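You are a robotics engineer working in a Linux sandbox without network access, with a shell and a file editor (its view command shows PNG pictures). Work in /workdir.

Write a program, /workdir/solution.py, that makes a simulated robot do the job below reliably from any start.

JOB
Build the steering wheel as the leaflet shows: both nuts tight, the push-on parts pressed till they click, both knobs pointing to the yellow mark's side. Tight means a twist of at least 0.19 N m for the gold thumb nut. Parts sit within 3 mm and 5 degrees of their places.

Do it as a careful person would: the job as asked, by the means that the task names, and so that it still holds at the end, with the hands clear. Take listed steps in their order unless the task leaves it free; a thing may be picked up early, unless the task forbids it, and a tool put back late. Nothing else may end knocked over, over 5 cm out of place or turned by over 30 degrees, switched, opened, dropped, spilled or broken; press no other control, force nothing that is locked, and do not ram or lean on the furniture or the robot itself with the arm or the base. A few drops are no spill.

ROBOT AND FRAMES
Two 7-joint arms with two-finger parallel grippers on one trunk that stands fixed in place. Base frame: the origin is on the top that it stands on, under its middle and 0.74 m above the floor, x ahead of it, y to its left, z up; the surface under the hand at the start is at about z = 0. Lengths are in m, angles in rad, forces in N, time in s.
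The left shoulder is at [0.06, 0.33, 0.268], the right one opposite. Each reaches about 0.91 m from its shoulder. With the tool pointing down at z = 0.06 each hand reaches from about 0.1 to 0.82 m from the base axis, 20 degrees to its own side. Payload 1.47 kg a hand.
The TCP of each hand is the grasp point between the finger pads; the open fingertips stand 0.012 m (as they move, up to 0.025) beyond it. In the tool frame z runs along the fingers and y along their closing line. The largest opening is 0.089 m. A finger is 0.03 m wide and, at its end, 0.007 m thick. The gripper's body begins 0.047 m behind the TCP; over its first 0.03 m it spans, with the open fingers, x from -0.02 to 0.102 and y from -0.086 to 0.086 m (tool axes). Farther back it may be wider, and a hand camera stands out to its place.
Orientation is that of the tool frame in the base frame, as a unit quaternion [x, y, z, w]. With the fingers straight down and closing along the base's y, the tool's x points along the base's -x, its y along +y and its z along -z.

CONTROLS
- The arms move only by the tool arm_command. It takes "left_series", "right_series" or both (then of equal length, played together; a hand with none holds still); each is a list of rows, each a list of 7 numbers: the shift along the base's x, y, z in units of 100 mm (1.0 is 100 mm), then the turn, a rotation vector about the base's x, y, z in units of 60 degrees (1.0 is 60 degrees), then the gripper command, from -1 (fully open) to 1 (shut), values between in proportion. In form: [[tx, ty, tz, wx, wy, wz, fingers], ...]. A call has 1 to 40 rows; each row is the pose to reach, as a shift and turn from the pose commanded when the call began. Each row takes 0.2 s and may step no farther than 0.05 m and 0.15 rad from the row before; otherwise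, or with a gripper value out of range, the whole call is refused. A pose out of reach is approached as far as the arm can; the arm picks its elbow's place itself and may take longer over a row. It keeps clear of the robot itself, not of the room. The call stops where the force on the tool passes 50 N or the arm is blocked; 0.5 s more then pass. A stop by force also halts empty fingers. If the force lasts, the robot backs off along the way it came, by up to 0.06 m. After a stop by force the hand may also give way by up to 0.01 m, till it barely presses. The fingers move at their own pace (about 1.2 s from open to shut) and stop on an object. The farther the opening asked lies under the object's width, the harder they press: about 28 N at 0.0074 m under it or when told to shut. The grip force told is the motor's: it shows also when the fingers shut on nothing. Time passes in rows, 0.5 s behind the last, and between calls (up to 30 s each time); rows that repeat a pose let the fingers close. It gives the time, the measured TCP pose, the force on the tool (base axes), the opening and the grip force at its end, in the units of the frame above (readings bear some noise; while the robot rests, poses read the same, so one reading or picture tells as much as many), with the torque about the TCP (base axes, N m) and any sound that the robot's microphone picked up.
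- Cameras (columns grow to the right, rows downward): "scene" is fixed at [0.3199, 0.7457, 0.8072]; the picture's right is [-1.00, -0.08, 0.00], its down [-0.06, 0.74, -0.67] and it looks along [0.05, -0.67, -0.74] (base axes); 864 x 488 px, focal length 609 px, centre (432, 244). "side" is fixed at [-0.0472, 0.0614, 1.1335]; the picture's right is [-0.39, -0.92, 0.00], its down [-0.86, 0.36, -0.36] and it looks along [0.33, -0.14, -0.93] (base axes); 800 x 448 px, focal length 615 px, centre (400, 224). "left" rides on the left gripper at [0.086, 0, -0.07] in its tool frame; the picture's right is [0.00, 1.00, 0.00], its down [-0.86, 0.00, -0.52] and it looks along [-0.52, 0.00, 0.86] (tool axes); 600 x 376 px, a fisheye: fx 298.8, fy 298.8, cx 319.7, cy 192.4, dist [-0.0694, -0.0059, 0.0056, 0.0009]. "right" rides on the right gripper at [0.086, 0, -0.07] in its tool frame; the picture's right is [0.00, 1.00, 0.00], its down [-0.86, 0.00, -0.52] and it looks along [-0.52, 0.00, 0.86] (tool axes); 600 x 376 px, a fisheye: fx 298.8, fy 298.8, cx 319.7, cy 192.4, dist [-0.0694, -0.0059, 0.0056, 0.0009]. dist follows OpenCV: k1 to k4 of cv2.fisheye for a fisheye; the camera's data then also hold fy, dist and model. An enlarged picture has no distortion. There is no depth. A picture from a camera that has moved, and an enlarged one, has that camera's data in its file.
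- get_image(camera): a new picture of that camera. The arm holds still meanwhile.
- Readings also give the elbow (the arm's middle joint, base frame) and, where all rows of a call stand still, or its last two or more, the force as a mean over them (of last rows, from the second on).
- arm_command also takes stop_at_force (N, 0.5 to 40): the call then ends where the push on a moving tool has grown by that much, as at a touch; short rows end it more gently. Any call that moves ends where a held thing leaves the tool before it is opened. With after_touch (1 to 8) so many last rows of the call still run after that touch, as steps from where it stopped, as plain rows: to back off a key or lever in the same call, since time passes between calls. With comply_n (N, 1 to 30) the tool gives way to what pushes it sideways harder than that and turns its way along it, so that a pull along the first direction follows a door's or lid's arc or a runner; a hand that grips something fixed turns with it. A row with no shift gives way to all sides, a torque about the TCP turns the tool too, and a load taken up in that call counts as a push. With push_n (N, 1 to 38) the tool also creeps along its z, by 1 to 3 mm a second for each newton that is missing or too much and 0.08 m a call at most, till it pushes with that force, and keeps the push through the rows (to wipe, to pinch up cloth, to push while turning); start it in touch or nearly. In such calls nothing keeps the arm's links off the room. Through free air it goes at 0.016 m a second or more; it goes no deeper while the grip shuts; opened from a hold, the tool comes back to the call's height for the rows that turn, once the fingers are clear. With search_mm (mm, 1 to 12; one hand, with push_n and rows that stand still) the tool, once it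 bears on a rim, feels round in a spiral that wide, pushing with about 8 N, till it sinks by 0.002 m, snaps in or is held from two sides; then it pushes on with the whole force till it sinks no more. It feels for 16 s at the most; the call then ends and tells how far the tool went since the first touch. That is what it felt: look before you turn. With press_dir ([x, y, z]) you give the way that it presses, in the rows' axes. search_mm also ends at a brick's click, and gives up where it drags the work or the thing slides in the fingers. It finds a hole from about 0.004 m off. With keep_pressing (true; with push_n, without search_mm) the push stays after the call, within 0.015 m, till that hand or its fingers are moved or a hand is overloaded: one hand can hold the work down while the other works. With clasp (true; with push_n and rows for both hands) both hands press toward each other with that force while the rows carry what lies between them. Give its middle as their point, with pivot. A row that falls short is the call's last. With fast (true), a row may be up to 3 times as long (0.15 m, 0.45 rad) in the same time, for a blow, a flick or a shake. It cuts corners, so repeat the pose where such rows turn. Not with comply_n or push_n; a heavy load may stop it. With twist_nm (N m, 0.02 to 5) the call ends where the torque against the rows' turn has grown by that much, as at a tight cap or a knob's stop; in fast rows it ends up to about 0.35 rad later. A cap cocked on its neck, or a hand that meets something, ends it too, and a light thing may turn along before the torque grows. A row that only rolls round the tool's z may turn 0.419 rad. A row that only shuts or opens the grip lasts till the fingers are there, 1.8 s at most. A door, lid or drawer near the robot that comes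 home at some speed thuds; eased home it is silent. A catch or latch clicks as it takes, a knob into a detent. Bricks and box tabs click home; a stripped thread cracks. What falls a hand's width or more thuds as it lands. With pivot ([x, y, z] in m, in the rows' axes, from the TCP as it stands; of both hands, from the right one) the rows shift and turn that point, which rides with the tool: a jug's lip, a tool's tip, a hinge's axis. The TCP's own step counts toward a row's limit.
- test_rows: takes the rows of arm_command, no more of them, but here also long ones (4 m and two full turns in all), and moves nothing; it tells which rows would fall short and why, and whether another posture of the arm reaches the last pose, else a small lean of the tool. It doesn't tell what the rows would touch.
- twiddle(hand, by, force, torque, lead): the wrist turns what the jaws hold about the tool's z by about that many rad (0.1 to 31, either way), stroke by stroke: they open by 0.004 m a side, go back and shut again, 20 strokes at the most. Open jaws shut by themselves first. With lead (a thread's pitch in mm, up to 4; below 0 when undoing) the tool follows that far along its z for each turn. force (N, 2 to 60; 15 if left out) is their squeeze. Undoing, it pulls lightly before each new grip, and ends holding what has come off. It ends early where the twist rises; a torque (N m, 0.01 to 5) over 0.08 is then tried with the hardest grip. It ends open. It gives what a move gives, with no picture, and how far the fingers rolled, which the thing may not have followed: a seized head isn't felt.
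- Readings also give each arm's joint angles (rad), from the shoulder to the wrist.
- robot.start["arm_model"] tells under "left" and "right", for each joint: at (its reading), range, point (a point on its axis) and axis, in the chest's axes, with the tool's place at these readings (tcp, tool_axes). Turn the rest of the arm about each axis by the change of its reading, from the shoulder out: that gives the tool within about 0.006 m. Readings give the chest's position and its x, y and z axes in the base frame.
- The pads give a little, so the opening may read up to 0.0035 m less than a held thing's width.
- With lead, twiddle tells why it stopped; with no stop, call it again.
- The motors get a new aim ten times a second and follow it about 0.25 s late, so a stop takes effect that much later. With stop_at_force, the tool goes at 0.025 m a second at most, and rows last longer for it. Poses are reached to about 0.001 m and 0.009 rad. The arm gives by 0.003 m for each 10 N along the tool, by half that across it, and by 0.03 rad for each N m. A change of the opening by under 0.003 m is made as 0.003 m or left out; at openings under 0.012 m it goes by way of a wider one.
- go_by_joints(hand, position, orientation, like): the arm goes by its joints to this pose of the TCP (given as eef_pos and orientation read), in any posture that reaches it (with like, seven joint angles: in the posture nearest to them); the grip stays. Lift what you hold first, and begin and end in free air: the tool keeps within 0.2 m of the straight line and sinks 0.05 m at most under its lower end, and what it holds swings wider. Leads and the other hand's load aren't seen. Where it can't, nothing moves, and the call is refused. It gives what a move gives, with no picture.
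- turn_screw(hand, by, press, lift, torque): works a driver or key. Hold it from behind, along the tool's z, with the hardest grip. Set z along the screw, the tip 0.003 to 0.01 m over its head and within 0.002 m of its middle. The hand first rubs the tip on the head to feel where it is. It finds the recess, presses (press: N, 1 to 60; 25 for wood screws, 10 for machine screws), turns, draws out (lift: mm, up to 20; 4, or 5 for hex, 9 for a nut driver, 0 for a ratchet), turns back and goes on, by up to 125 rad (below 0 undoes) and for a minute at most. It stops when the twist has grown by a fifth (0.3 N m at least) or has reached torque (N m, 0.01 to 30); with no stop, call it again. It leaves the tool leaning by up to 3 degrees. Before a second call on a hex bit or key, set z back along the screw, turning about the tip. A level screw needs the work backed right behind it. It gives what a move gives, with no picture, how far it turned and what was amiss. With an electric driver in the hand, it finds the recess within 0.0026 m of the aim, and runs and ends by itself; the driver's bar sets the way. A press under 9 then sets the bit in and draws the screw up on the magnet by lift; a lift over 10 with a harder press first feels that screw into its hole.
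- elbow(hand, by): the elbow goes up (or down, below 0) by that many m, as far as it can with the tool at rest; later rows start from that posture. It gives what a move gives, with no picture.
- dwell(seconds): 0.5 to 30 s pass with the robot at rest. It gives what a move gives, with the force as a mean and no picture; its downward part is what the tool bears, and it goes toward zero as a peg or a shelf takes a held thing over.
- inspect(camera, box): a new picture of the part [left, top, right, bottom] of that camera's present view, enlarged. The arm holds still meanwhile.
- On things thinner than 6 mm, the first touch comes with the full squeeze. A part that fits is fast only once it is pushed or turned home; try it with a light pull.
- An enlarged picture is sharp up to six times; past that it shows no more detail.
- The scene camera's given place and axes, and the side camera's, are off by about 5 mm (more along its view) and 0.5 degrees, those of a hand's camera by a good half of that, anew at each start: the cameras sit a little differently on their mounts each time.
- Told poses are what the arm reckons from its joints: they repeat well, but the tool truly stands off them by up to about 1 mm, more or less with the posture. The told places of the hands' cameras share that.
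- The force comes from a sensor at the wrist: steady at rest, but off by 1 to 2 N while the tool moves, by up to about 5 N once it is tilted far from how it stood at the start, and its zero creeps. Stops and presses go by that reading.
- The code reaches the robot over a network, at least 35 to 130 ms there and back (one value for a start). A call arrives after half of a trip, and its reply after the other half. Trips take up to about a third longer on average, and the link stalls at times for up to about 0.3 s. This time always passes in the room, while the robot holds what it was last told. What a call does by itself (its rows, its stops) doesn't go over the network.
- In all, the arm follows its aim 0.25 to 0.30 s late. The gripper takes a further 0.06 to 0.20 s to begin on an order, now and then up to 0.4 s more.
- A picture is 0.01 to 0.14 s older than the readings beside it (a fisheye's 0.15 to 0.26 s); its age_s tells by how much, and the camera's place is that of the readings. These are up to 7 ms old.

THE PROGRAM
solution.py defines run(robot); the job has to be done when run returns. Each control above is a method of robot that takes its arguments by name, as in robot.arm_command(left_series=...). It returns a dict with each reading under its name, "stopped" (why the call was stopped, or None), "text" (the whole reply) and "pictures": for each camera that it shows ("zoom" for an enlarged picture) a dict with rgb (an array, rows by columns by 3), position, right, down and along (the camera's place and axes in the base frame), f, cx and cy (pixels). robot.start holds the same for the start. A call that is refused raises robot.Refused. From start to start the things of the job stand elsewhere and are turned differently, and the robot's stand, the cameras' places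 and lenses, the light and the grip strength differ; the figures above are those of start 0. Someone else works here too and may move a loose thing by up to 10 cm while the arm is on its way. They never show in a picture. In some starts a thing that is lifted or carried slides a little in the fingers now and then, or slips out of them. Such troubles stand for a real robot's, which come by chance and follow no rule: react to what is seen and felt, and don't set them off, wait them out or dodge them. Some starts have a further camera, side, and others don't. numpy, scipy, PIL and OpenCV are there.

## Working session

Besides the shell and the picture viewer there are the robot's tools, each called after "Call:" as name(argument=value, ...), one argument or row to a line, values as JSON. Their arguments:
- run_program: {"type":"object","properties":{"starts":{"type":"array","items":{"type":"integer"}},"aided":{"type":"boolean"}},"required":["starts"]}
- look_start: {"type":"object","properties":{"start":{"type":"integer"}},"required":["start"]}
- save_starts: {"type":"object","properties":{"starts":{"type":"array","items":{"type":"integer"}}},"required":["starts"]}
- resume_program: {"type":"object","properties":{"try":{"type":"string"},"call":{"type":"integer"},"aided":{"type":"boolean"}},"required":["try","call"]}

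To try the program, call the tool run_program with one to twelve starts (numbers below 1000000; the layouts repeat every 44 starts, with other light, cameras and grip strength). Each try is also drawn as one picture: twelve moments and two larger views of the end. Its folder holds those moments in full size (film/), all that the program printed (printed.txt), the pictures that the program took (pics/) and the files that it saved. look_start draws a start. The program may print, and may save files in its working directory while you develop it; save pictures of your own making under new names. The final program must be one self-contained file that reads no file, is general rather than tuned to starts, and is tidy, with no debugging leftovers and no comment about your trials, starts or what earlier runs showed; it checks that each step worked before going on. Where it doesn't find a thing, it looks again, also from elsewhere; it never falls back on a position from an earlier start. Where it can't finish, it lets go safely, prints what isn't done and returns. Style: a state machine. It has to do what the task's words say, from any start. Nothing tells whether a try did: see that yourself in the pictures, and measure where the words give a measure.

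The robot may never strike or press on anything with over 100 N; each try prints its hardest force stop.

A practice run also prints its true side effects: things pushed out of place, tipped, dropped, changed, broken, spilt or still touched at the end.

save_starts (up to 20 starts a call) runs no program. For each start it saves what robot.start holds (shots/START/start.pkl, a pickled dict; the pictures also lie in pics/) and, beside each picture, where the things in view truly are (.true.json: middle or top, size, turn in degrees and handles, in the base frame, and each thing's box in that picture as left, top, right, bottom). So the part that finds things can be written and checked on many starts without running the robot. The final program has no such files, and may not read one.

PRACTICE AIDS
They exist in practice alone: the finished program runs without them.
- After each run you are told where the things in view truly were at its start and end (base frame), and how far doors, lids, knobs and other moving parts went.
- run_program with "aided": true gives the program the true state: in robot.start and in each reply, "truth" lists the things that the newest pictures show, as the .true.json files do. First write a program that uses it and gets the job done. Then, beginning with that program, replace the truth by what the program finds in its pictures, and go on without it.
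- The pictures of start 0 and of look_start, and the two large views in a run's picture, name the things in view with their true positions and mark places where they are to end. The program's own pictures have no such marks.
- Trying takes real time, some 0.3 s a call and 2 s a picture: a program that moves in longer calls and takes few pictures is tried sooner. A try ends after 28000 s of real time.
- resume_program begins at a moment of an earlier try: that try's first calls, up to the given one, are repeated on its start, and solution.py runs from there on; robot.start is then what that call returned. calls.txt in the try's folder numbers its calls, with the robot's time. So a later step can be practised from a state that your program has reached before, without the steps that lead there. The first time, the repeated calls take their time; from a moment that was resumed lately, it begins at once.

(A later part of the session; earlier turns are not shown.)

```bash
cd /workdir && cat src/10_geometry.py src/20_models.py src/25_parts.py src/28_kinds.py
```

```text
"""Builds the steering wheel of the leaflet with two arms, their hand cameras and their sense of touch.

The job is a state machine (class Job). For each part, in the leaflet's order, it finds the part, plans a grasp,
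picks it, carries it over its place, lines it up by sight, sets it in by touch, fastens it and checks the result.
Lengths are in m and angles in rad; the tables of shapes are in mm. A pose is a 4 x 4 matrix in the base frame.
"""
import collections
import copy
import enum
import functools
import itertools
from dataclasses import dataclass, field, replace

import cv2
import numpy as np
from scipy.spatial.transform import Rotation

MM = 0.001
DEG = np.pi / 180
X, Y, Z = np.eye(3)
DOWN = np.diag([-1.0, 1.0, -1.0])


# ---------------------------------------------------------------- geometry

def rot(vector):
    return cv2.Rodrigues(np.array(vector, float))[0]


def rotvec(matrix):
    return Rotation.from_matrix(matrix).as_rotvec()


def make_pose(place=(0, 0, 0), axes=np.eye(3)):
    pose = np.eye(4)
    pose[:3, :3], pose[:3, 3] = axes, place
    return pose


def moved(pose, shift=(0, 0, 0), turn=(0, 0, 0), pivot=None):
    """The pose turned about the pivot, or else its own origin, and shifted; both go by the base axes."""
    turning, pivot = rot(turn), pose[:3, 3] if pivot is None else pivot
    return make_pose(pivot + turning @ (pose[:3, 3] - pivot) + shift, turning @ pose[:3, :3])


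def at_height(pose, z):
    return moved(pose, Z * (z - pose[2, 3]))


def apply(pose, points):
    return np.asarray(points, float) @ pose[:3, :3].T + pose[:3, 3]


def inverse(pose):
    return make_pose(-pose[:3, 3] @ pose[:3, :3], pose[:3, :3].T)


def between(first, last, share):
    return moved(first, share * (last - first)[:3, 3], share * rotvec(last[:3, :3] @ first[:3, :3].T))


def tool_axes(yaw, lean=0.0):
    """The tool pointing down, leaning about its closing line (above 0 the camera rises), then turned by yaw."""
    return rot(Z * yaw) @ rot(Y * lean) @ DOWN


def tool_angles(pose):
    yaw = np.arctan2(-pose[0, 1], pose[1, 1])
    along = rot(Z * -yaw) @ pose[:3, 2]
    return yaw, np.arctan2(-along[0], -along[2])


def heading(vector):
    return np.arctan2(vector[1], vector[0])


def wrap(angle, period=2 * np.pi):
    return (angle + period / 2) % period - period / 2


def norm(vectors):
    return np.linalg.norm(vectors, axis=-1)


def unit(vector):
    return vector / norm(vector)


def apart(first, second):
    """The level distance between two poses."""
    return norm((first - second)[:2, 3])


def angle_between(first, last):
    return norm(rotvec(last[:3, :3] @ first[:3, :3].T))


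# ---------------------------------------------------------------- shapes

AMPLE = 12 * MM


class Solid:
    """A convex piece of a model, given by its corners in mm. With a look, its outline is sought in pictures;
    with a facing it is a flat mark, seen from above (1) or from below (-1) only."""

    def __init__(self, look, corners, radius=0.0, facing=0, weight=1.0):
        self.look, self.facing, self.weight, self.radius = look, facing, weight, radius * MM
        self.corners = np.unique(np.round(corners, 3), axis=0) * MM
        low, high = self.corners.min(0), self.corners.max(0)
        self.centre, self.half = (low + high) / 2, (high - low) / 2


def ring(x, y, length, width, z, radius):
    arc = np.linspace(0, np.pi / 2, 9 if radius > 3 else 4)
    quarter = np.c_[length / 2 + radius * (np.cos(arc) - 1), width / 2 + radius * (np.sin(arc) - 1)]
    flat = np.vstack([quarter * signs for signs in itertools.product((1, -1), repeat=2)]) + (x, y)
    return np.c_[flat, np.full(len(flat), z)]


def block(look, x, y, length, width, foot, top, radius=0.0, bevel=0.0, **more):
    rings = [ring(x, y, length, width, foot, radius), ring(x, y, length, width, top - bevel, radius),
             ring(x, y, length - 2 * bevel, width - 2 * bevel, top, max(radius - bevel, 0))]
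    return Solid(look, np.vstack(rings), radius, **more)


def drum(look, x, y, radius, foot, top, **more):
    return block(look, x, y, 2 * radius, 2 * radius, foot, top, radius, **more)


def mark(look, x, y, length, width, z, radius=0.0, facing=1, **more):
    return block(look, x, y, length, width, z, z, radius, facing=facing, **more)


def spot(look, x, y, radius, z, **more):
    return mark(look, x, y, 2 * radius, 2 * radius, z, radius, **more)


class Model:
    def __init__(self, *solids):
        self.bulk = [solid for solid in solids if not solid.facing]
        self.solids = self.bulk + [solid for solid in solids if solid.facing]
        self.centres = np.array([solid.centre for solid in self.bulk])
        self.halves = np.array([solid.half for solid in self.bulk])
        self.radii = np.array([solid.radius for solid in self.bulk])
        self.corners = np.vstack([solid.corners for solid in solids])
        self.low, self.high = self.corners.min(0), self.corners.max(0)
        self.middle = (self.low + self.high) / 2
        self.span = norm(self.corners - self.middle).max()

    def skin(self):
        """Points all over the solids' surfaces."""
        points = []
        for solid in self.bulk:
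            counts = np.clip(np.ceil(solid.half / (3.5 * MM)), 1, 6).astype(int) + 1
            grid = np.array(list(itertools.product(*[np.linspace(-1, 1, count) for count in counts])))
            grid = grid[abs(grid).max(1) == 1] * solid.half
            core = np.clip(grid[:, :2], solid.radius - solid.half[:2], solid.half[:2] - solid.radius)
            rim = grid[:, :2] - core
            grid[:, :2] = core + rim * np.minimum(1, solid.radius / (norm(rim)[:, None] + 1e-9))
            points.append(grid + solid.centre)
        return np.unique(np.vstack(points), axis=0)

    def resting(self, axes, place):
        """The pose with these axes, the middle over the place and the lowest corner at its height."""
        pose = make_pose(place - axes @ self.middle, axes)
        return moved(pose, Z * (place[2] - apply(pose, self.corners)[:, 2].min()))


def corner_distance(u, v):
    """The signed distance from the quarter plane where both are below 0."""
    return np.sqrt(np.maximum(u, 0) ** 2 + np.maximum(v, 0) ** 2) + np.minimum(np.maximum(u, v), 0)


@dataclass(frozen=True, eq=False)
class Body:
    """A model at a pose."""
    model: Model
    pose: np.ndarray

    @property
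    def middle(self):
        return apply(self.pose, self.model.middle)

    @property
    def tilt(self):
        return np.arccos(np.clip(self.pose[2, 2], -1, 1))

    @property
    def footing(self):
        """The point under its middle, level with its lowest corner."""
        return np.array([*self.middle[:2], apply(self.pose, self.model.corners)[:, 2].min()])

    def at(self, pose):
        return replace(self, pose=pose)

    def moved(self, shift=(0, 0, 0), turn=(0, 0, 0)):
        return self.at(moved(self.pose, shift, turn, self.middle))

    def distance(self, points, chosen=slice(None)):
        """The signed distance from each point to the nearest of the chosen solids."""
        centres, halves, radii = self.model.centres[chosen], self.model.halves[chosen], self.model.radii[chosen]
        local = (points - self.pose[:3, 3]) @ self.pose[:3, :3]
        x, y, z = (abs(local[..., axis, None] - centres[:, axis]) - halves[:, axis] for axis in range(3))
        return corner_distance(corner_distance(x + radii, y + radii) - radii, z).min(-1)

    def clearance(self, balls):
        """The least room between the solids and balls (rows of x, y, z, radius), if any come near."""
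        model, margin = self.model, balls[:, 3].max() + AMPLE
        local = (self.pose[:3, :3].T @ (balls[:, :3] - self.pose[:3, 3]).T)
        low, high = model.centres - model.halves - margin, model.centres + model.halves + margin
        chosen = ((low < local.max(1)) & (high > local.min(1))).all(1)
        if not chosen.any():
            return AMPLE
        near = ((local > low[chosen].min(0)[:, None]) & (local < high[chosen].max(0)[:, None])).all(0)
        return np.min(self.distance(balls[near, :3], chosen) - balls[near, 3], initial=AMPLE)

    def cuts(self, eye, points):
        """For each point and solid, whether the line of sight passes through the solid's box."""
        local = inverse(self.pose)
        start = apply(local, eye)
        rays = (apply(local, points) - start)[:, None] + 1e-12
        halves = self.model.halves - 0.4 * MM - 0.1 * np.outer(self.model.radii, (1, 1, 0))
        middle, half = (self.model.centres - start) / rays, halves / abs(rays)
        enter, leave = (middle - half).max(-1), (middle + half).min(-1)
        return (enter < leave) & (enter < 1) & (enter > 0)


# The wheel's own frame: x to the right, y toward the yellow mark, z up from the table. Parts stand on z = 0.
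PLATE_EDGE = [(0, 74.1), (60, 74), (90, 73.4), (110.4, 71.8), (117.5, 70.7), (122.8, 68.9), (127.2, 65.4), (130, 60.6),
              (132.5, 49.4), (134.7, 22), (134.9, 0), (134.4, -25), (132.8, -45), (130.3, -59), (127.7, -64.2),
              (123.4, -67.4), (112.2, -69.1), (102, -68.8)]
STUDS = [(-66, -40), (66, -40)]
PINS = [(x, y) for x in (-118, 118) for y in (-35, 35)]
STEMS = [(-35, -33), (35, -33), (-58, 36), (-58, 0), (58, 36), (58, 0)]
CHIPS = [(-54, 14, 12, 8), (54, 20, 6, 14), (52, -8, 10, 5), (-28, -28, 10, 6), (0, -30, 14, 14), (30, -32, 8, 12)]
LAMPS = ['green', 'green', 'yellow', 'red', 'yellow', 'green', 'green']
BORED = dict(facing=-1, weight=2)

WHEEL = Model(
    Solid('carbon', [(side * x, y, z) for x, y in PLATE_EDGE for side in (-1, 1) for z in (43, 46)], 12),
    block(None, 0, -66, 196, 10, 40, 48), block(None, 0, 0, 250, 120, 0, 42),
    mark('yellow', 0, 65, 20, 12, 46.2, weight=4),
    mark('light', 0, 0, 162, 112, 66, 4, weight=0.3), mark('dark', 0, 0, 156, 106, 66, 1, weight=0.3),
    *[block(None, x, 0, 3, 112, 46, 66) for x in (-79.5, 79.5)],
    *[block(None, 0, y, 162, 3, 46, 66) for y in (-54.5, 54.5)],
    *[drum('yellow', x, y, 5.5, 48, 50, weight=2) for x in (-66, 66) for y in (-40, 40)],
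    *[drum(None, x, y, 3, 50, 75) for x, y in STUDS], *[drum(None, x, y, 3, 46, 52.9) for x, y in PINS],
    *[spot('light', x, y, 3, 53, weight=2) for x, y in PINS])
BOARD = Model(
    block('green', 0, 0, 150, 100, 0, 2, 2),
    block('plain', 0, 4, 35.8, 11.8, 2, 12, bevel=0.4, weight=2), block('plain', 0, 44, 19.7, 4.8, 2, 10, bevel=0.4, weight=2),
    *[block('plain', *chip, 2, 3.5, weight=1.5) for chip in CHIPS],
    *[spot('any', x, y, 3.6, 0, **BORED) for x, y in STUDS])
FACE = Model(
    block('any', 0, 0, 162, 112, 0, 3, 5), drum('dark', 0, -33, 13, 3, 15, bevel=1),
    *[drum('dark', x, y, 10.5, 3, 5) for x, y in STEMS],
    *[drum('light', x, y, 4, 5, 11, bevel=1, weight=0.5) for x, y in STEMS],
    *[mark('any', 0, y, length, width, z, facing=facing, weight=0.5)
      for y, length, width in ((12, 60, 44), (44, 58, 13)) for z, facing in ((3, 1), (0, -1))])
DISPLAY = Model(
    block('dark', 0, 0, 58, 42, 0, 20, 1, 0.6), mark('light', 0, 0, 52.3, 34.2, 20.1),
    mark('dark', 0, 11.6, 47, 5.6, 20.1), mark('dark', 0, -3.7, 10.2, 20.7, 20.1))
BAR = Model(
    block('grey', 0, 0, 56, 11, 0, 20, 1.5, 0.5), mark('dark', 0, 0, 20.6, 5.6, 0, facing=-1),
    *[spot(colour, 7.5 * (k - 3), 0, 2.5, 20.3) for k, colour in enumerate(LAMPS)])
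NUT = Model(
    drum('yellow', 0, 0, 12, 4.5, 15, bevel=1.3), drum('yellow', 0, 0, 7.5, 0, 4.5),
    spot('dark', 0, 0, 4, 14.5), spot('dark', 0, 0, 3.35, 0.3, **BORED))
GRIP = Model(
    Solid('red', np.vstack([ring(0, 0, width, length, z, 0.44 * width) for z, width, length in
                            ((0, 26.9, 114.8), (6, 29, 117.2), (12, 28.6, 116.4), (17, 27.6, 113.8), (20, 22.1, 108))]), 12),
    *[spot('dark', 0, y, 3.3, 0, **BORED) for y in (-35, 35)])
LEAFLET = Model(mark('paper', 0, 162, 420, 324, 0), block(None, 0, 162, 426, 332, -170, 0))
LEAFLET_SLOPE = 55 * DEG
STAND = Model(
    *[drum(None, 60, y, 68, 0, 330) for y in (-330, 330)], *[block(None, 0, y, 70, 60, 0, 90) for y in (-330, 330)],
    drum(None, 0, 0, 52, 0, 85), block(None, -30, 0, 206, 66, 80, 115), block(None, -130, 0, 200, 70, 110, 900))


def cap_model(colour):
    return Model(drum(colour, 0, 0, 9.5, 0, 13, bevel=1.4), spot('dark', 0, 0, 4.3, 0, **BORED))


def knob_model(colour):
    return Model(drum(colour, 0, 0, 10.3, 0, 18, bevel=2.2), mark(f'on {colour}', 0, 4.25, 2.4, 8.5, 18.1, weight=2),
                 spot('dark', 0, 0, 4.3, 0, **BORED))


def fingertip(gap):
    """How far the fingertips stand beyond the TCP at this opening."""
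    return np.interp(gap / MM, [0, 15, 30, 40, 55, 70, 80, 88.8], [23.8, 24.4, 24.4, 23.9, 21.5, 18.2, 15.1, 11.6]) * MM


def hand_model(gap):
    """The gripper in its tool frame. Only the fingers have a look."""
    return opened_hand(round(gap / MM / 2, 1))


@functools.lru_cache(maxsize=None)
def opened_hand(inner):
    tip = fingertip(2 * inner * MM) / MM
    elbow = 57 + 0.68 * inner
    solids = [block(None, 3, 0, 52, 104, -85, -45), block(None, 0, 0, 76, 104, -190, -85, 30),
              block(None, 73, 0, 74, 28, -125, -62), block(None, -46, 0, 26, 90, -122, -78)]
    for side in (-1, 1):
        solids += [block('dark', 0, side * (inner + 3.5), 29.6, 7, tip - 37, tip - 0.3),
                   block('dark', 0, side * (inner + 10.5), 15, 7, tip - 45, tip - 8.7),
                   block(None, 0, side * (inner + 11), 30, 16, tip - 52, tip - 37.5),
                   block(None, 0, side * (inner + 21), 30, 32, -80, tip - 54),
                   block(None, 0, side * (inner + 37 + elbow) / 2, 22, elbow - inner - 37, -80, tip - 61),
                   block(None, 0, side * (inner + 25), 14, 16, tip - 54, tip - 45)]
    return Model(*solids)


# ---------------------------------------------------------------- the parts and the leaflet's steps

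@dataclass(frozen=True)
class Pinch:
    """The feature that the fingers take, in mm and in the part's own frame."""
    middle: tuple
    width: float
    patch: tuple                # how far its faces reach from the middle: along the pads, and upward
    tips: tuple                 # heights for the fingertips while the part is set in, the best first
    closing: float = None       # the heading of the closing line; None on a round part
    ledge: float = 0.0          # the fingers stay this far above the part's foot


@dataclass(frozen=True, eq=False)
class Kind:
    name: str
    model: Model
    tint: tuple                 # brightness, red and blue against the table, as logarithms
    blob: float                 # about half its breadth in mm
    rests: tuple                # the turns from upright that it can lie in
    period: float               # the turn after which it fits its seat again; 0 for any
    pinch: Pinch
    seats: tuple                # its places on the wheel in mm
    foot: float                 # the height of its foot in mm when it is home,
    rim: float                  # and when it stands on its seat's rim instead
    fastening: str
    pointer: bool = False       # whether it is round, and only a stripe tells how it is turned


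UPRIGHT = (np.zeros(3),)
ROUND_RESTS = (*UPRIGHT, X * np.pi / 2, X * np.pi)
BOX_RESTS = (*ROUND_RESTS, X * -np.pi / 2)
FULL, HALF = 2 * np.pi, np.pi


def cap_kind(colour, tint, seat):
    return Kind(f'{colour} cap', cap_model(colour), tint, 10, ROUND_RESTS, 0,
                Pinch((0, 0, 6), 19, (0, 5.5), (3.5, 5.5)), (seat,), 71, 77, 'press')


def knob_kind(colour, tint, seat):
    return Kind(f'{colour} knob', knob_model(colour), tint, 11, ROUND_RESTS, FULL,
                Pinch((0, 0, 8), 20, (0, 7.5), (4.5, 7)), (seat,), 71, 77, 'press', pointer=True)


KINDS = [
    Kind('circuit board', BOARD, (-0.71, -0.39, -0.37), 50, UPRIGHT, FULL,
         Pinch((0, 4, 7), 11.9, (17, 4.5), (3.5,), np.pi / 2, 2), ((0, 0),), 50, 75, 'lay'),
    Kind('light bar', BAR, (-0.19, 0.18, 0.04), 12, BOX_RESTS, HALF,
         Pinch((0, 0, 10), 56, (5, 9.5), (7, 10, 13.5), 0), ((0, 44),), 52, 60, 'press'),
    Kind('display', DISPLAY, (-0.5, 0.12, -0.05), 24, (*BOX_RESTS, Y * np.pi / 2, Y * -np.pi / 2), FULL,
         Pinch((0, 0, 10), 58, (20, 9.5), (7, 10, 12.5), 0), ((0, 12),), 52, 62, 'press'),
    Kind('face plate', FACE, (-0.1, 0.14, 0.01), 56, UPRIGHT, FULL,
         Pinch((0, -33, 9), 26, (0, 5.5), (4.5, 7.5), np.pi / 2, 3), ((0, 0),), 66, 75, 'lay'),
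    Kind('thumb nut', NUT, (-0.3, 0.38, -0.73), 12, ROUND_RESTS, 0,
         Pinch((0, 0, 9.5), 23.2, (0, 4.5), (7.5,)), tuple(STUDS), 69, 75, 'screw'),
    knob_kind('orange', (-0.22, 0.66, -0.5), (-35, -33)),
    knob_kind('purple', (-0.27, 0.46, 0.54), (35, -33)),
    cap_kind('red', (-0.55, 1.19, -0.04), (-58, 36)),
    cap_kind('yellow', (0.0, 0.33, -0.95), (-58, 0)),
    cap_kind('green', (-0.48, -0.32, -0.42), (58, 36)),
    cap_kind('blue', (-0.4, -0.18, 0.49), (58, 0)),
    Kind('hand grip', GRIP, (-0.79, 1.18, -0.03), 18, (*UPRIGHT, Y * np.pi / 2, Y * np.pi), HALF,
         Pinch((0, 0, 9), 28.5, (45, 7), (4, 7), 0), ((-118, 0), (118, 0)), 46, 54, 'press'),
]
BOARD_KIND, FACE_KIND = KINDS[0], KINDS[3]
```

```bash
cd /workdir && cat src/30_vision.py src/40_finding.py
```

```text
# ---------------------------------------------------------------- vision

# How the inside of an outline differs from its surroundings, as weights on the logarithms of red, green and blue.
LOOKS = {
    'light': (1, 1, 1), 'dark': (-1, -1, -1), 'any': (0, 0, 0), 'grey': (7, -7, 0), 'paper': (6, -4, 0),
    'carbon': (2, -4, -1), 'red': (3, -1.5, -1.5), 'orange': (3, -1, -2), 'yellow': (2, 1, -3),
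    'green': (-2.5, 5, -2.5), 'plain': (2.5, -5, 2.5), 'blue': (-3, -1, 4), 'purple': (1, -4, 3),
    'on orange': (-3, 1, 2), 'on purple': (-1, 4, -3),
}


def logs(rgb):
    return np.log(np.maximum(rgb, 0) + 12)


def sample(image, pixels):
    flat = pixels.reshape(-1, pixels.shape[-2], 2).astype(np.float32)
    values = cv2.remap(image, flat, None, cv2.INTER_LINEAR, borderMode=cv2.BORDER_REPLICATE)
    return values.reshape(pixels.shape[:-1] + image.shape[2:])


class View:
    """A picture with its camera. Blockers are bodies known to stand in the line of sight."""

    def __init__(self, picture, shift=0.0, blockers=(), table_hue=None):
        u, _, v = np.linalg.svd(np.array([picture['right'], picture['down'], picture['along']], float))
        self.axes, self.eye = u @ v, np.array(picture['position'], float) + shift
        self.focal = np.array([picture['f'], picture.get('fy', picture['f'])])
        self.middle = np.array([picture['cx'], picture['cy']]) - 0.5
        self.bend = picture['dist'] if picture.get('model') == 'fisheye' else None
        self.rgb = cv2.GaussianBlur(np.asarray(picture['rgb'], np.float32), (0, 0), 0.8)
        self.size = np.array(self.rgb.shape[1::-1])
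        self.blockers, self.table_hue = list(blockers), table_hue
        self.soft = {}

    def carried(self, motion):
        """The same camera after a rigid motion, to foresee what it would show."""
        other = copy.copy(self)
        other.eye, other.axes = apply(motion, self.eye), self.axes @ motion[:3, :3].T
        other.blockers = [body.at(motion @ body.pose) for body in self.blockers]
        return other

    def softened(self, width):
        if width not in self.soft:
            self.soft[width] = logs(cv2.GaussianBlur(self.rgb, (0, 0), width / 3))
        return self.soft[width]

    def project(self, points):
        local = (points - self.eye) @ self.axes.T
        if self.bend is None:
            return self.middle + self.focal * local[..., :2] / np.maximum(local[..., 2:], 1e-3)
        off_axis = np.hypot(local[..., :1], local[..., 1:2]) + 1e-9
        angle = np.arctan2(off_axis, local[..., 2:])
        bent = angle * np.polyval([*self.bend[::-1], 1], np.minimum(angle, 1.3) ** 2)
        return self.middle + self.focal * local[..., :2] * bent / off_axis

    def shows(self, pixels, border=4):
        inside = ((pixels > border) & (pixels < self.size - border - 1)).all(-1)
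        return inside if self.bend is None else inside & (norm((pixels - self.middle) / self.focal) < 0.96)

    def scale(self, point):
        """Pixels per metre at the point."""
        reach = point - self.eye
        return self.focal[0] / max(norm(reach) if self.bend is not None else reach @ self.axes[2], 0.02)

    def silhouette(self, bodies, margin=0.0):
        """A mask of the pixels that the blockers and the given bodies cover, widened by the margin."""
        mask = np.zeros(self.size[::-1], np.uint8)
        for body in [*self.blockers, *bodies]:
            for solid in body.model.solids:
                corners = apply(body.pose, solid.corners)
                if ((corners - self.eye) @ self.axes[2]).min() > 0.01 and (solid.look or body in self.blockers):
                    halfway = (corners[:, None] + corners[::max(len(corners) // 8, 1)]).reshape(-1, 3) / 2
                    hull = cv2.convexHull(np.int32(self.project(np.vstack([corners, halfway]))))
                    cv2.fillConvexPoly(mask, hull, 1)
                    cv2.polylines(mask, [hull], True, 1, int(2 * margin * self.scale(corners[0])) + 2)
        return mask

    def hidden(self, points, bodies=()):
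        """Which of the points lie behind or inside a blocker or one of the given bodies."""
        covered = np.zeros(len(points), bool)
        for body in [*self.blockers, *bodies]:
            covered |= body.cuts(self.eye, points).any(1)
        return covered


@dataclass
class Edges:
    points: np.ndarray
    normals: np.ndarray
    looks: np.ndarray
    weights: np.ndarray
    share: float


def outline(view, body, others=(), spacing=5.0, most=120):
    """Points on the outlines of the body's solids that the view should show, with their outward normals in it."""
    eye = apply(inverse(body.pose), view.eye)
    scale = view.scale(body.middle)
    rows = [np.zeros((0, 11))]
    for index, solid in enumerate(body.model.solids):
        sight = eye - solid.centre
        if solid.look is None or (solid.facing and solid.facing * sight[2] < 0.2 * norm(sight)):
            continue
        corners = apply(body.pose, solid.corners)
        pixels = view.project(corners)
        start = cv2.convexHull(pixels.astype(np.float32), returnPoints=False)[:, 0]
        end = np.roll(start, -1)
        lengths = norm(pixels[end] - pixels[start]) + 1e-6
        run = np.cumsum(lengths)
        count = int(np.clip(run[-1] / spacing, 8, most))
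        along = (np.arange(count) + 0.5) * run[-1] / count
        side = np.searchsorted(run, along)
        share = 1 - (run[side] - along) / lengths[side]
        direction = corners[end[side]] - corners[start[side]]
        extra = [*LOOKS[solid.look], solid.weight * run[-1] / count / scale, index]
        rows.append(np.hstack([corners[start[side]] + share[:, None] * direction, direction, np.tile(extra, (count, 1))]))
    rows = np.vstack(rows)
    points, pixels = rows[:, :3], view.project(rows[:, :3])
    tangents = view.project(points + 1e-3 * rows[:, 3:6]) - pixels
    normals = tangents[:, ::-1] * (1, -1) / (norm(tangents)[:, None] + 1e-12)
    free = ~(body.cuts(view.eye, points) & (rows[:, 10:] != np.arange(len(body.model.bulk)))).any(1)
    seen = free & view.shows(pixels) & ~view.hidden(points, others)
    share = rows[seen, 9].sum() / max(rows[free, 9].sum(), 1e-9)
    return Edges(points[seen], normals[seen], rows[seen, 6:9], rows[seen, 9], share)


def contrast(drop, looks):
    """How well a step in the logarithms of the colour, from outside to inside, is of the expected kind."""
    return np.where(looks.any(-1), (drop * looks).sum(-1), 2 * norm(drop) - 0.1)


def scan(view, body, reach, step, yaws, others=()):
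    """The best pose of the body on a level grid of shifts and turns, with its score."""
    offsets = np.arange(-round(reach / step), round(reach / step) + 1) * step
    shifts = np.array([(x, y, 0) for x in offsets for y in offsets if np.hypot(x, y) <= reach + step / 2])
    width = max(0.8 * step * view.scale(body.middle), 1.5)
    image = view.softened(round(width))
    best = (-np.inf, body.pose)
    for yaw in yaws:
        turned = body.moved(turn=Z * yaw)
        edges = outline(view, turned, others, max(2 * width, 4), 40)
        if len(edges.points) < 5:
            continue
        pixels = view.project(edges.points + shifts[:, None])
        drop = sample(image, pixels - width * edges.normals) - sample(image, pixels + width * edges.normals)
        scores = (np.tanh(contrast(drop, edges.looks)) * view.shows(pixels)) @ edges.weights
        if scores.max() > best[0]:
            best = (scores.max(), moved(turned.pose, shifts[scores.argmax()]))
    return body.at(best[1])


def trace(view, edges, reach):
    """For each outline point the offset in pixels of the likeliest edge along its normal, and that edge's contrast."""
    steps = np.arange(-np.ceil(reach) - 2.5, np.ceil(reach) + 2.6, 0.5)
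    colours = sample(view.rgb, view.project(edges.points)[:, None] + steps[:, None] * edges.normals[:, None])
    levels = logs(colours)
    kind = contrast(levels[:, :-8] - levels[:, 8:], edges.looks[:, None])[:, 1:-1]
    sharp = norm(colours[:, 2:-6] - colours[:, 6:-2])
    before, here, after = sharp[:, :-2], sharp[:, 1:-1], sharp[:, 2:]
    steps = steps[5:-5]
    merit = np.tanh(np.maximum(kind, 0) / 1.5) * ((here >= before) & (here > after)) * np.exp(-(steps / reach) ** 2 / 2)
    pick = np.arange(len(merit)), merit.argmax(1)
    fraction = (before - after)[pick] / np.minimum(2 * (before - 2 * here + after)[pick], -1e-6)
    return steps[pick[1]] + 0.5 * np.clip(fraction, -0.5, 0.5), np.where(merit[pick] > 0, kind[pick], 0)


@dataclass
class Match:
    """A body laid over a picture: the share of its outline in sight, and how much of that the picture bears out."""
    body: 'Body'
    share: float = 0.0
    support: float = 0.0
    evidence: float = 0.0

    def holds(self, support=0.6, share=0.4):
        return self.support >= support and self.share >= share


def foremost(matches):
    """The best of the matches; a later one has to be clearly better to take the place of an earlier one."""
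    return functools.reduce(lambda old, new: new if new.evidence > old.evidence + 0.1 * abs(old.evidence) else old, matches)


def fit(view, body, spread, reach, others=(), axes=np.eye(3)):
    """Draws the body's outline onto the picture's edges. Spread: the doubt in its shift and turn along these axes."""
    doubt, change = np.maximum(spread, 1e-6), np.zeros(6)
    scale = view.scale(body.middle)
    finest = max(0.7 * MM * scale, 1.6)
    for radius in np.geomspace(max(reach * scale, finest), finest, 5).tolist() + [finest]:
        edges = outline(view, body, others)
        if len(edges.points) < 8:
            return Match(body)
        offsets, strengths = trace(view, edges, radius)
        pixels, levers = view.project(edges.points), edges.points - body.middle
        slopes = np.stack([((view.project(edges.points + 1e-4 * axis) - pixels) * edges.normals).sum(1) / 1e-4
                           for axis in np.eye(3)], 1)
        slopes = np.hstack([slopes @ axes, np.cross(levers, slopes) @ axes])
        trust = np.clip(strengths - 0.2, 0, 1) * edges.weights / (3 * MM) / (radius / 3) ** 2
        update = np.zeros(6)
        for softness in (1.0, 0.6, 0.35, 0.35):
            weights = trust / (1 + ((offsets - slopes @ update) / (softness * radius)) ** 2) ** 2
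            update = np.linalg.solve(slopes.T * weights @ slopes + np.diag(doubt ** -2),
                                     slopes.T @ (weights * offsets) - change / doubt ** 2)
        change += update
        body = body.moved(axes @ update[:3], axes @ update[3:])
    borne = np.clip(strengths / 0.3 - 0.7, 0, 1) * np.clip(2 - 2.5 * abs(offsets - slopes @ update) / finest, 0, 1)
    return Match(body, edges.share, borne @ edges.weights / edges.weights.sum(), (2 * borne - 1) @ edges.weights)


# ---------------------------------------------------------------- finding things

CELL = 2.5 * MM
FLOOR = np.stack([*np.meshgrid(np.arange(-0.15, 0.95, CELL), np.arange(-0.9, 0.9, CELL), indexing='ij')], -1)
FIRMLY_HELD = np.array([1.2 * MM, 0.5 * MM, 1 * MM, 0.2 * DEG, 0.3 * DEG, 4 * DEG])     # doubts along the tool's axes
LOOSELY_HELD = FIRMLY_HELD * (2, 1, 2, 2, 12, 1)
TINT_WEIGHTS = np.array([0.3, 1, 1], np.float32)


def doubts(level, height, tilt, turn):
    """A spread for fit, from mm and degrees."""
    return np.array([level * MM, level * MM, height * MM, tilt * DEG, tilt * DEG, turn * DEG])


def tints(rgb):
    red, green, blue = np.moveaxis(logs(rgb), -1, 0)
    return np.stack([(red + green + blue) / 3, red - green, blue - green], -1)


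def blur(cells, width):
    """A Gaussian blur over a plan of the table; a wide one is done on a coarser grid."""
    cells, shrink = cells.astype(np.float32), max(int(width / CELL / 3), 1)
    small = cv2.resize(cells, None, fx=1 / shrink, fy=1 / shrink, interpolation=cv2.INTER_AREA)
    return cv2.resize(cv2.GaussianBlur(small, (0, 0), width / CELL / shrink), cells.shape[1::-1])


class Plan:
    """A wide picture laid flat at a height: where it shows bare table, and how the rest differs from that."""

    def __init__(self, view, height=6 * MM, covered=()):
        self.view, self.points = view, np.dstack([FLOOR, np.full(FLOOR.shape[:2], height)])
        self.pixels = view.project(self.points)
        sight = self.points - view.eye
        self.seen = view.shows(self.pixels) & (norm(sight[..., :2]) < -1.3 * sight[..., 2])
        self.seen &= sample(view.silhouette(covered, 1 * MM), self.pixels) == 0
        tint = tints(sample(view.rgb, self.pixels))
        smooth = blur(tint, 3 * MM)
        if view.table_hue is None:
            central = self.seen & (abs(FLOOR - (0.3, 0)) < (0.22, 0.55)).all(-1)
        else:
            central = self.seen & (norm(smooth[..., 1:] - view.table_hue) < 0.15)
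        if central.sum() < 500:
            raise Blocked
        typical, shading = np.median(smooth[central], 0), np.zeros(2)
        for tolerance in (0.12, 0.08, 0.07, 0.06):
            darker = np.clip(smooth[..., :1] - typical[0], -1, 0.2)
            self.bare = self.seen & (norm(smooth[..., 1:] - typical[1:] - darker * shading) < tolerance)
            values = smooth[self.bare & central]
            typical, spread = np.median(values, 0), np.cov(values.T)
            shading = spread[0, 1:] / spread[0, 0]
        self.table_hue = typical[1:]
        self.bare = cv2.morphologyEx(self.bare.astype(np.uint8), cv2.MORPH_OPEN, np.ones((5, 5))) > 0
        self.nearness = blur(self.bare, 50 * MM)
        self.tint = tint - blur(tint * self.bare[..., None], 50 * MM) / (self.nearness[..., None] + 1e-4)

    def leads(self, tint, blob, span, known=(), count=3):
        """The middles of the patches most like a thing of this tint and size, with their scores."""
        usable = self.seen & ~self.bare & (self.nearness > 0.1)
        usable &= sample(self.view.silhouette(known, 3 * MM), self.pixels) == 0
        key, shade = np.float32(tint) * TINT_WEIGHTS, blur(self.tint, min(0.25 * blob, 6 * MM))[usable] * TINT_WEIGHTS
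        along = shade @ key / (key @ key)
        across = norm(shade - along[:, None] * key) / norm(key)
        like = np.zeros(usable.shape)
        like[usable] = np.clip(np.minimum(along, 2.5 - along).clip(None, 1) - across, 0, 1)
        score = (blur(like, 0.6 * blob) - blur(like, 1.8 * blob))[usable]
        points, like, found = self.points[usable], like[usable] + 1e-6, []
        while len(found) < count and score.max(initial=0) > 0.08:
            peak = middle = points[score.argmax()]
            for _ in range(4):
                near = norm(points - middle) < span
                middle = like[near] @ points[near] / like[near].sum()
            found.append((score.max(), middle))
            score[(norm(points - middle) < span + blob / 2) | (norm(points - peak) < blob)] = 0
        return found


def hue_fits(view, kind, body):
    """Whether the picture has the kind's colour where the body lies."""
    inside = (view.silhouette([body]) > view.silhouette(()))
    if not inside.any():
        return False
    hue, wanted = np.median(tints(view.rgb[inside])[:, 1:], 0) - view.table_hue, np.array(kind.tint[1:])
    strength = np.clip(hue @ wanted / (wanted @ wanted), 0.45, 1.6)
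    return norm(hue - strength * wanted) < 0.1 + 0.22 * strength * norm(wanted)


def settle(view, body, reach, turn, others, spread, axes=np.eye(3)):
    """The best match of a body that lies within reach and within a turn of where it is believed to lie."""
    step = max(body.model.span / 16, 1.5 * MM, 1.5 / view.scale(body.middle), reach / 14)
    count = int(turn * body.model.span / step / 1.3)
    body = scan(view, body, reach, step, np.linspace(-turn, turn, 2 * count + 1) if count else [0], others)
    flips = (0, HALF) if turn >= HALF else (0,)
    return max((fit(view, body.moved(turn=Z * flip), spread, 1.3 * step, others, axes) for flip in flips),
               key=lambda match: match.evidence)


def locate(view, body, reach, turn, others):
    """The same for a body that rests at a known height, which tells its distance better than its apparent size."""
    match = settle(view, body, reach, turn, others, doubts(8, 2, 0.1, 8))
    sight = match.body.middle - view.eye
    return replace(match, body=match.body.moved(sight * (body.middle - match.body.middle)[2] / sight[2]))


def in_fingers(view, held, axes):
    """The best match of a held body, which may have slid along the fingers or tilted between them."""
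    slid = foremost(fit(view, held.moved(axes @ (across, 0, along) * MM), FIRMLY_HELD, 2 * MM, axes=axes)
                    for along in (0, 3, 6, 9, 12) for across in (0, -2.5, 2.5))
    tilted = foremost(fit(view, slid.body.moved(turn=axes[:, 1] * tilt * DEG), LOOSELY_HELD, 3 * MM, axes=axes)
                      for tilt in (0, -5, 5, -11, 11))
    return tilted if tilted.support > slid.support + 0.15 else slid


def pointing(view, knob):
    """The knob turned as the long axis of the stripe on its top shows; as it is, if no stripe is seen."""
    grid = np.mgrid[-7:7.1:0.2, -7:7.1:0.2].reshape(2, -1).T * MM
    grid = grid[norm(grid) < 7 * MM]
    points = apply(knob.pose, np.c_[grid, np.full(len(grid), knob.model.high[2])])
    hues = tints(sample(view.rgb, view.project(points)[None])[0])[:, 1:]
    difference = norm(hues - np.median(hues, 0))
    stripe = np.clip(difference / np.percentile(difference, 96) * 3 - 1, 0, 1)
    spreads, axes = np.linalg.eigh(np.cov(grid.T, aweights=stripe))
    if spreads[1] < 4 * spreads[0]:
        return knob
    return knob.moved(turn=knob.pose[:3, 2] * (heading(axes[:, 1] * np.sign(stripe @ grid @ axes[:, 1])) - np.pi / 2))


def has_heading(kind, body):
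    """Whether a turn about the upright changes how the part looks."""
    return kind.period > 0 or abs(body.pose[2, 2]) < 0.9


def rests(view, kind, place, reach, others):
    """The best matches of the kind near the place, one for each way it can rest there."""
    bodies = [Body(kind.model, kind.model.resting(rot(rest), place)) for rest in kind.rests]
    return [locate(view, body, reach, HALF * has_heading(kind, body), others) for body in bodies]


def landed(view, match, supports):
    """The match shifted along the line of sight to where it bears on something; void if its apparent size forbids that."""
    body = match.body
    supports = [other for other in supports if other.distance(body.middle) < body.model.span + 0.03]
    sight, skin = body.middle - view.eye, apply(body.pose, body.model.skin)
    for shift in np.outer(np.linspace(-1, 1, 41) * (0.015 + 0.6 * MM / body.model.span), sight):
        if min([(skin + shift)[:, 2].min(), *[other.distance(skin + shift).min() for other in supports]]) < 0:
            return replace(match, body=body.moved(shift)) if (skin + shift)[:, 2].min() > -3 * MM else Match(body)
    return Match(body)


def askew(view, matches, supports):
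    """The best match, near those given, of a body that may lie tilted and at a height that isn't known."""
    tilts = [np.zeros(3), *[rot(Z * bearing) @ X * 20 * DEG for bearing in np.arange(0, FULL, 60 * DEG)]]
    reach = 2 * MM + 0.12 * matches[0].body.model.span
    level = foremost(fit(view, match.body, doubts(6, 12, 0.1, 10), reach) for match in matches)
    tilted = max((fit(view, match.body.moved(turn=tilt), doubts(6, 12, 15, 10), reach) for match in matches for tilt in tilts),
                 key=lambda match: match.evidence)
    return landed(view, tilted if tilted.support > level.support + 0.12 else level, supports)


def recognise(view, kind, place, reach, others, believed=None):
    """The best match of the kind near the place. Where it isn't plainly flat on the table, it may lie on other things."""
    raised = place[2] > 3 * MM
    hiders = [] if raised else others
    matches = [locate(view, believed, reach, 12 * DEG * has_heading(kind, believed), hiders)] if believed else []
    matches += rests(view, kind, place, reach, hiders)
    flat = foremost(matches)
    if flat.support > 0.75 and not raised:
        return flat
    other = askew(view, matches, others)
    return other if raised or other.support > flat.support + 0.2 else flat
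```

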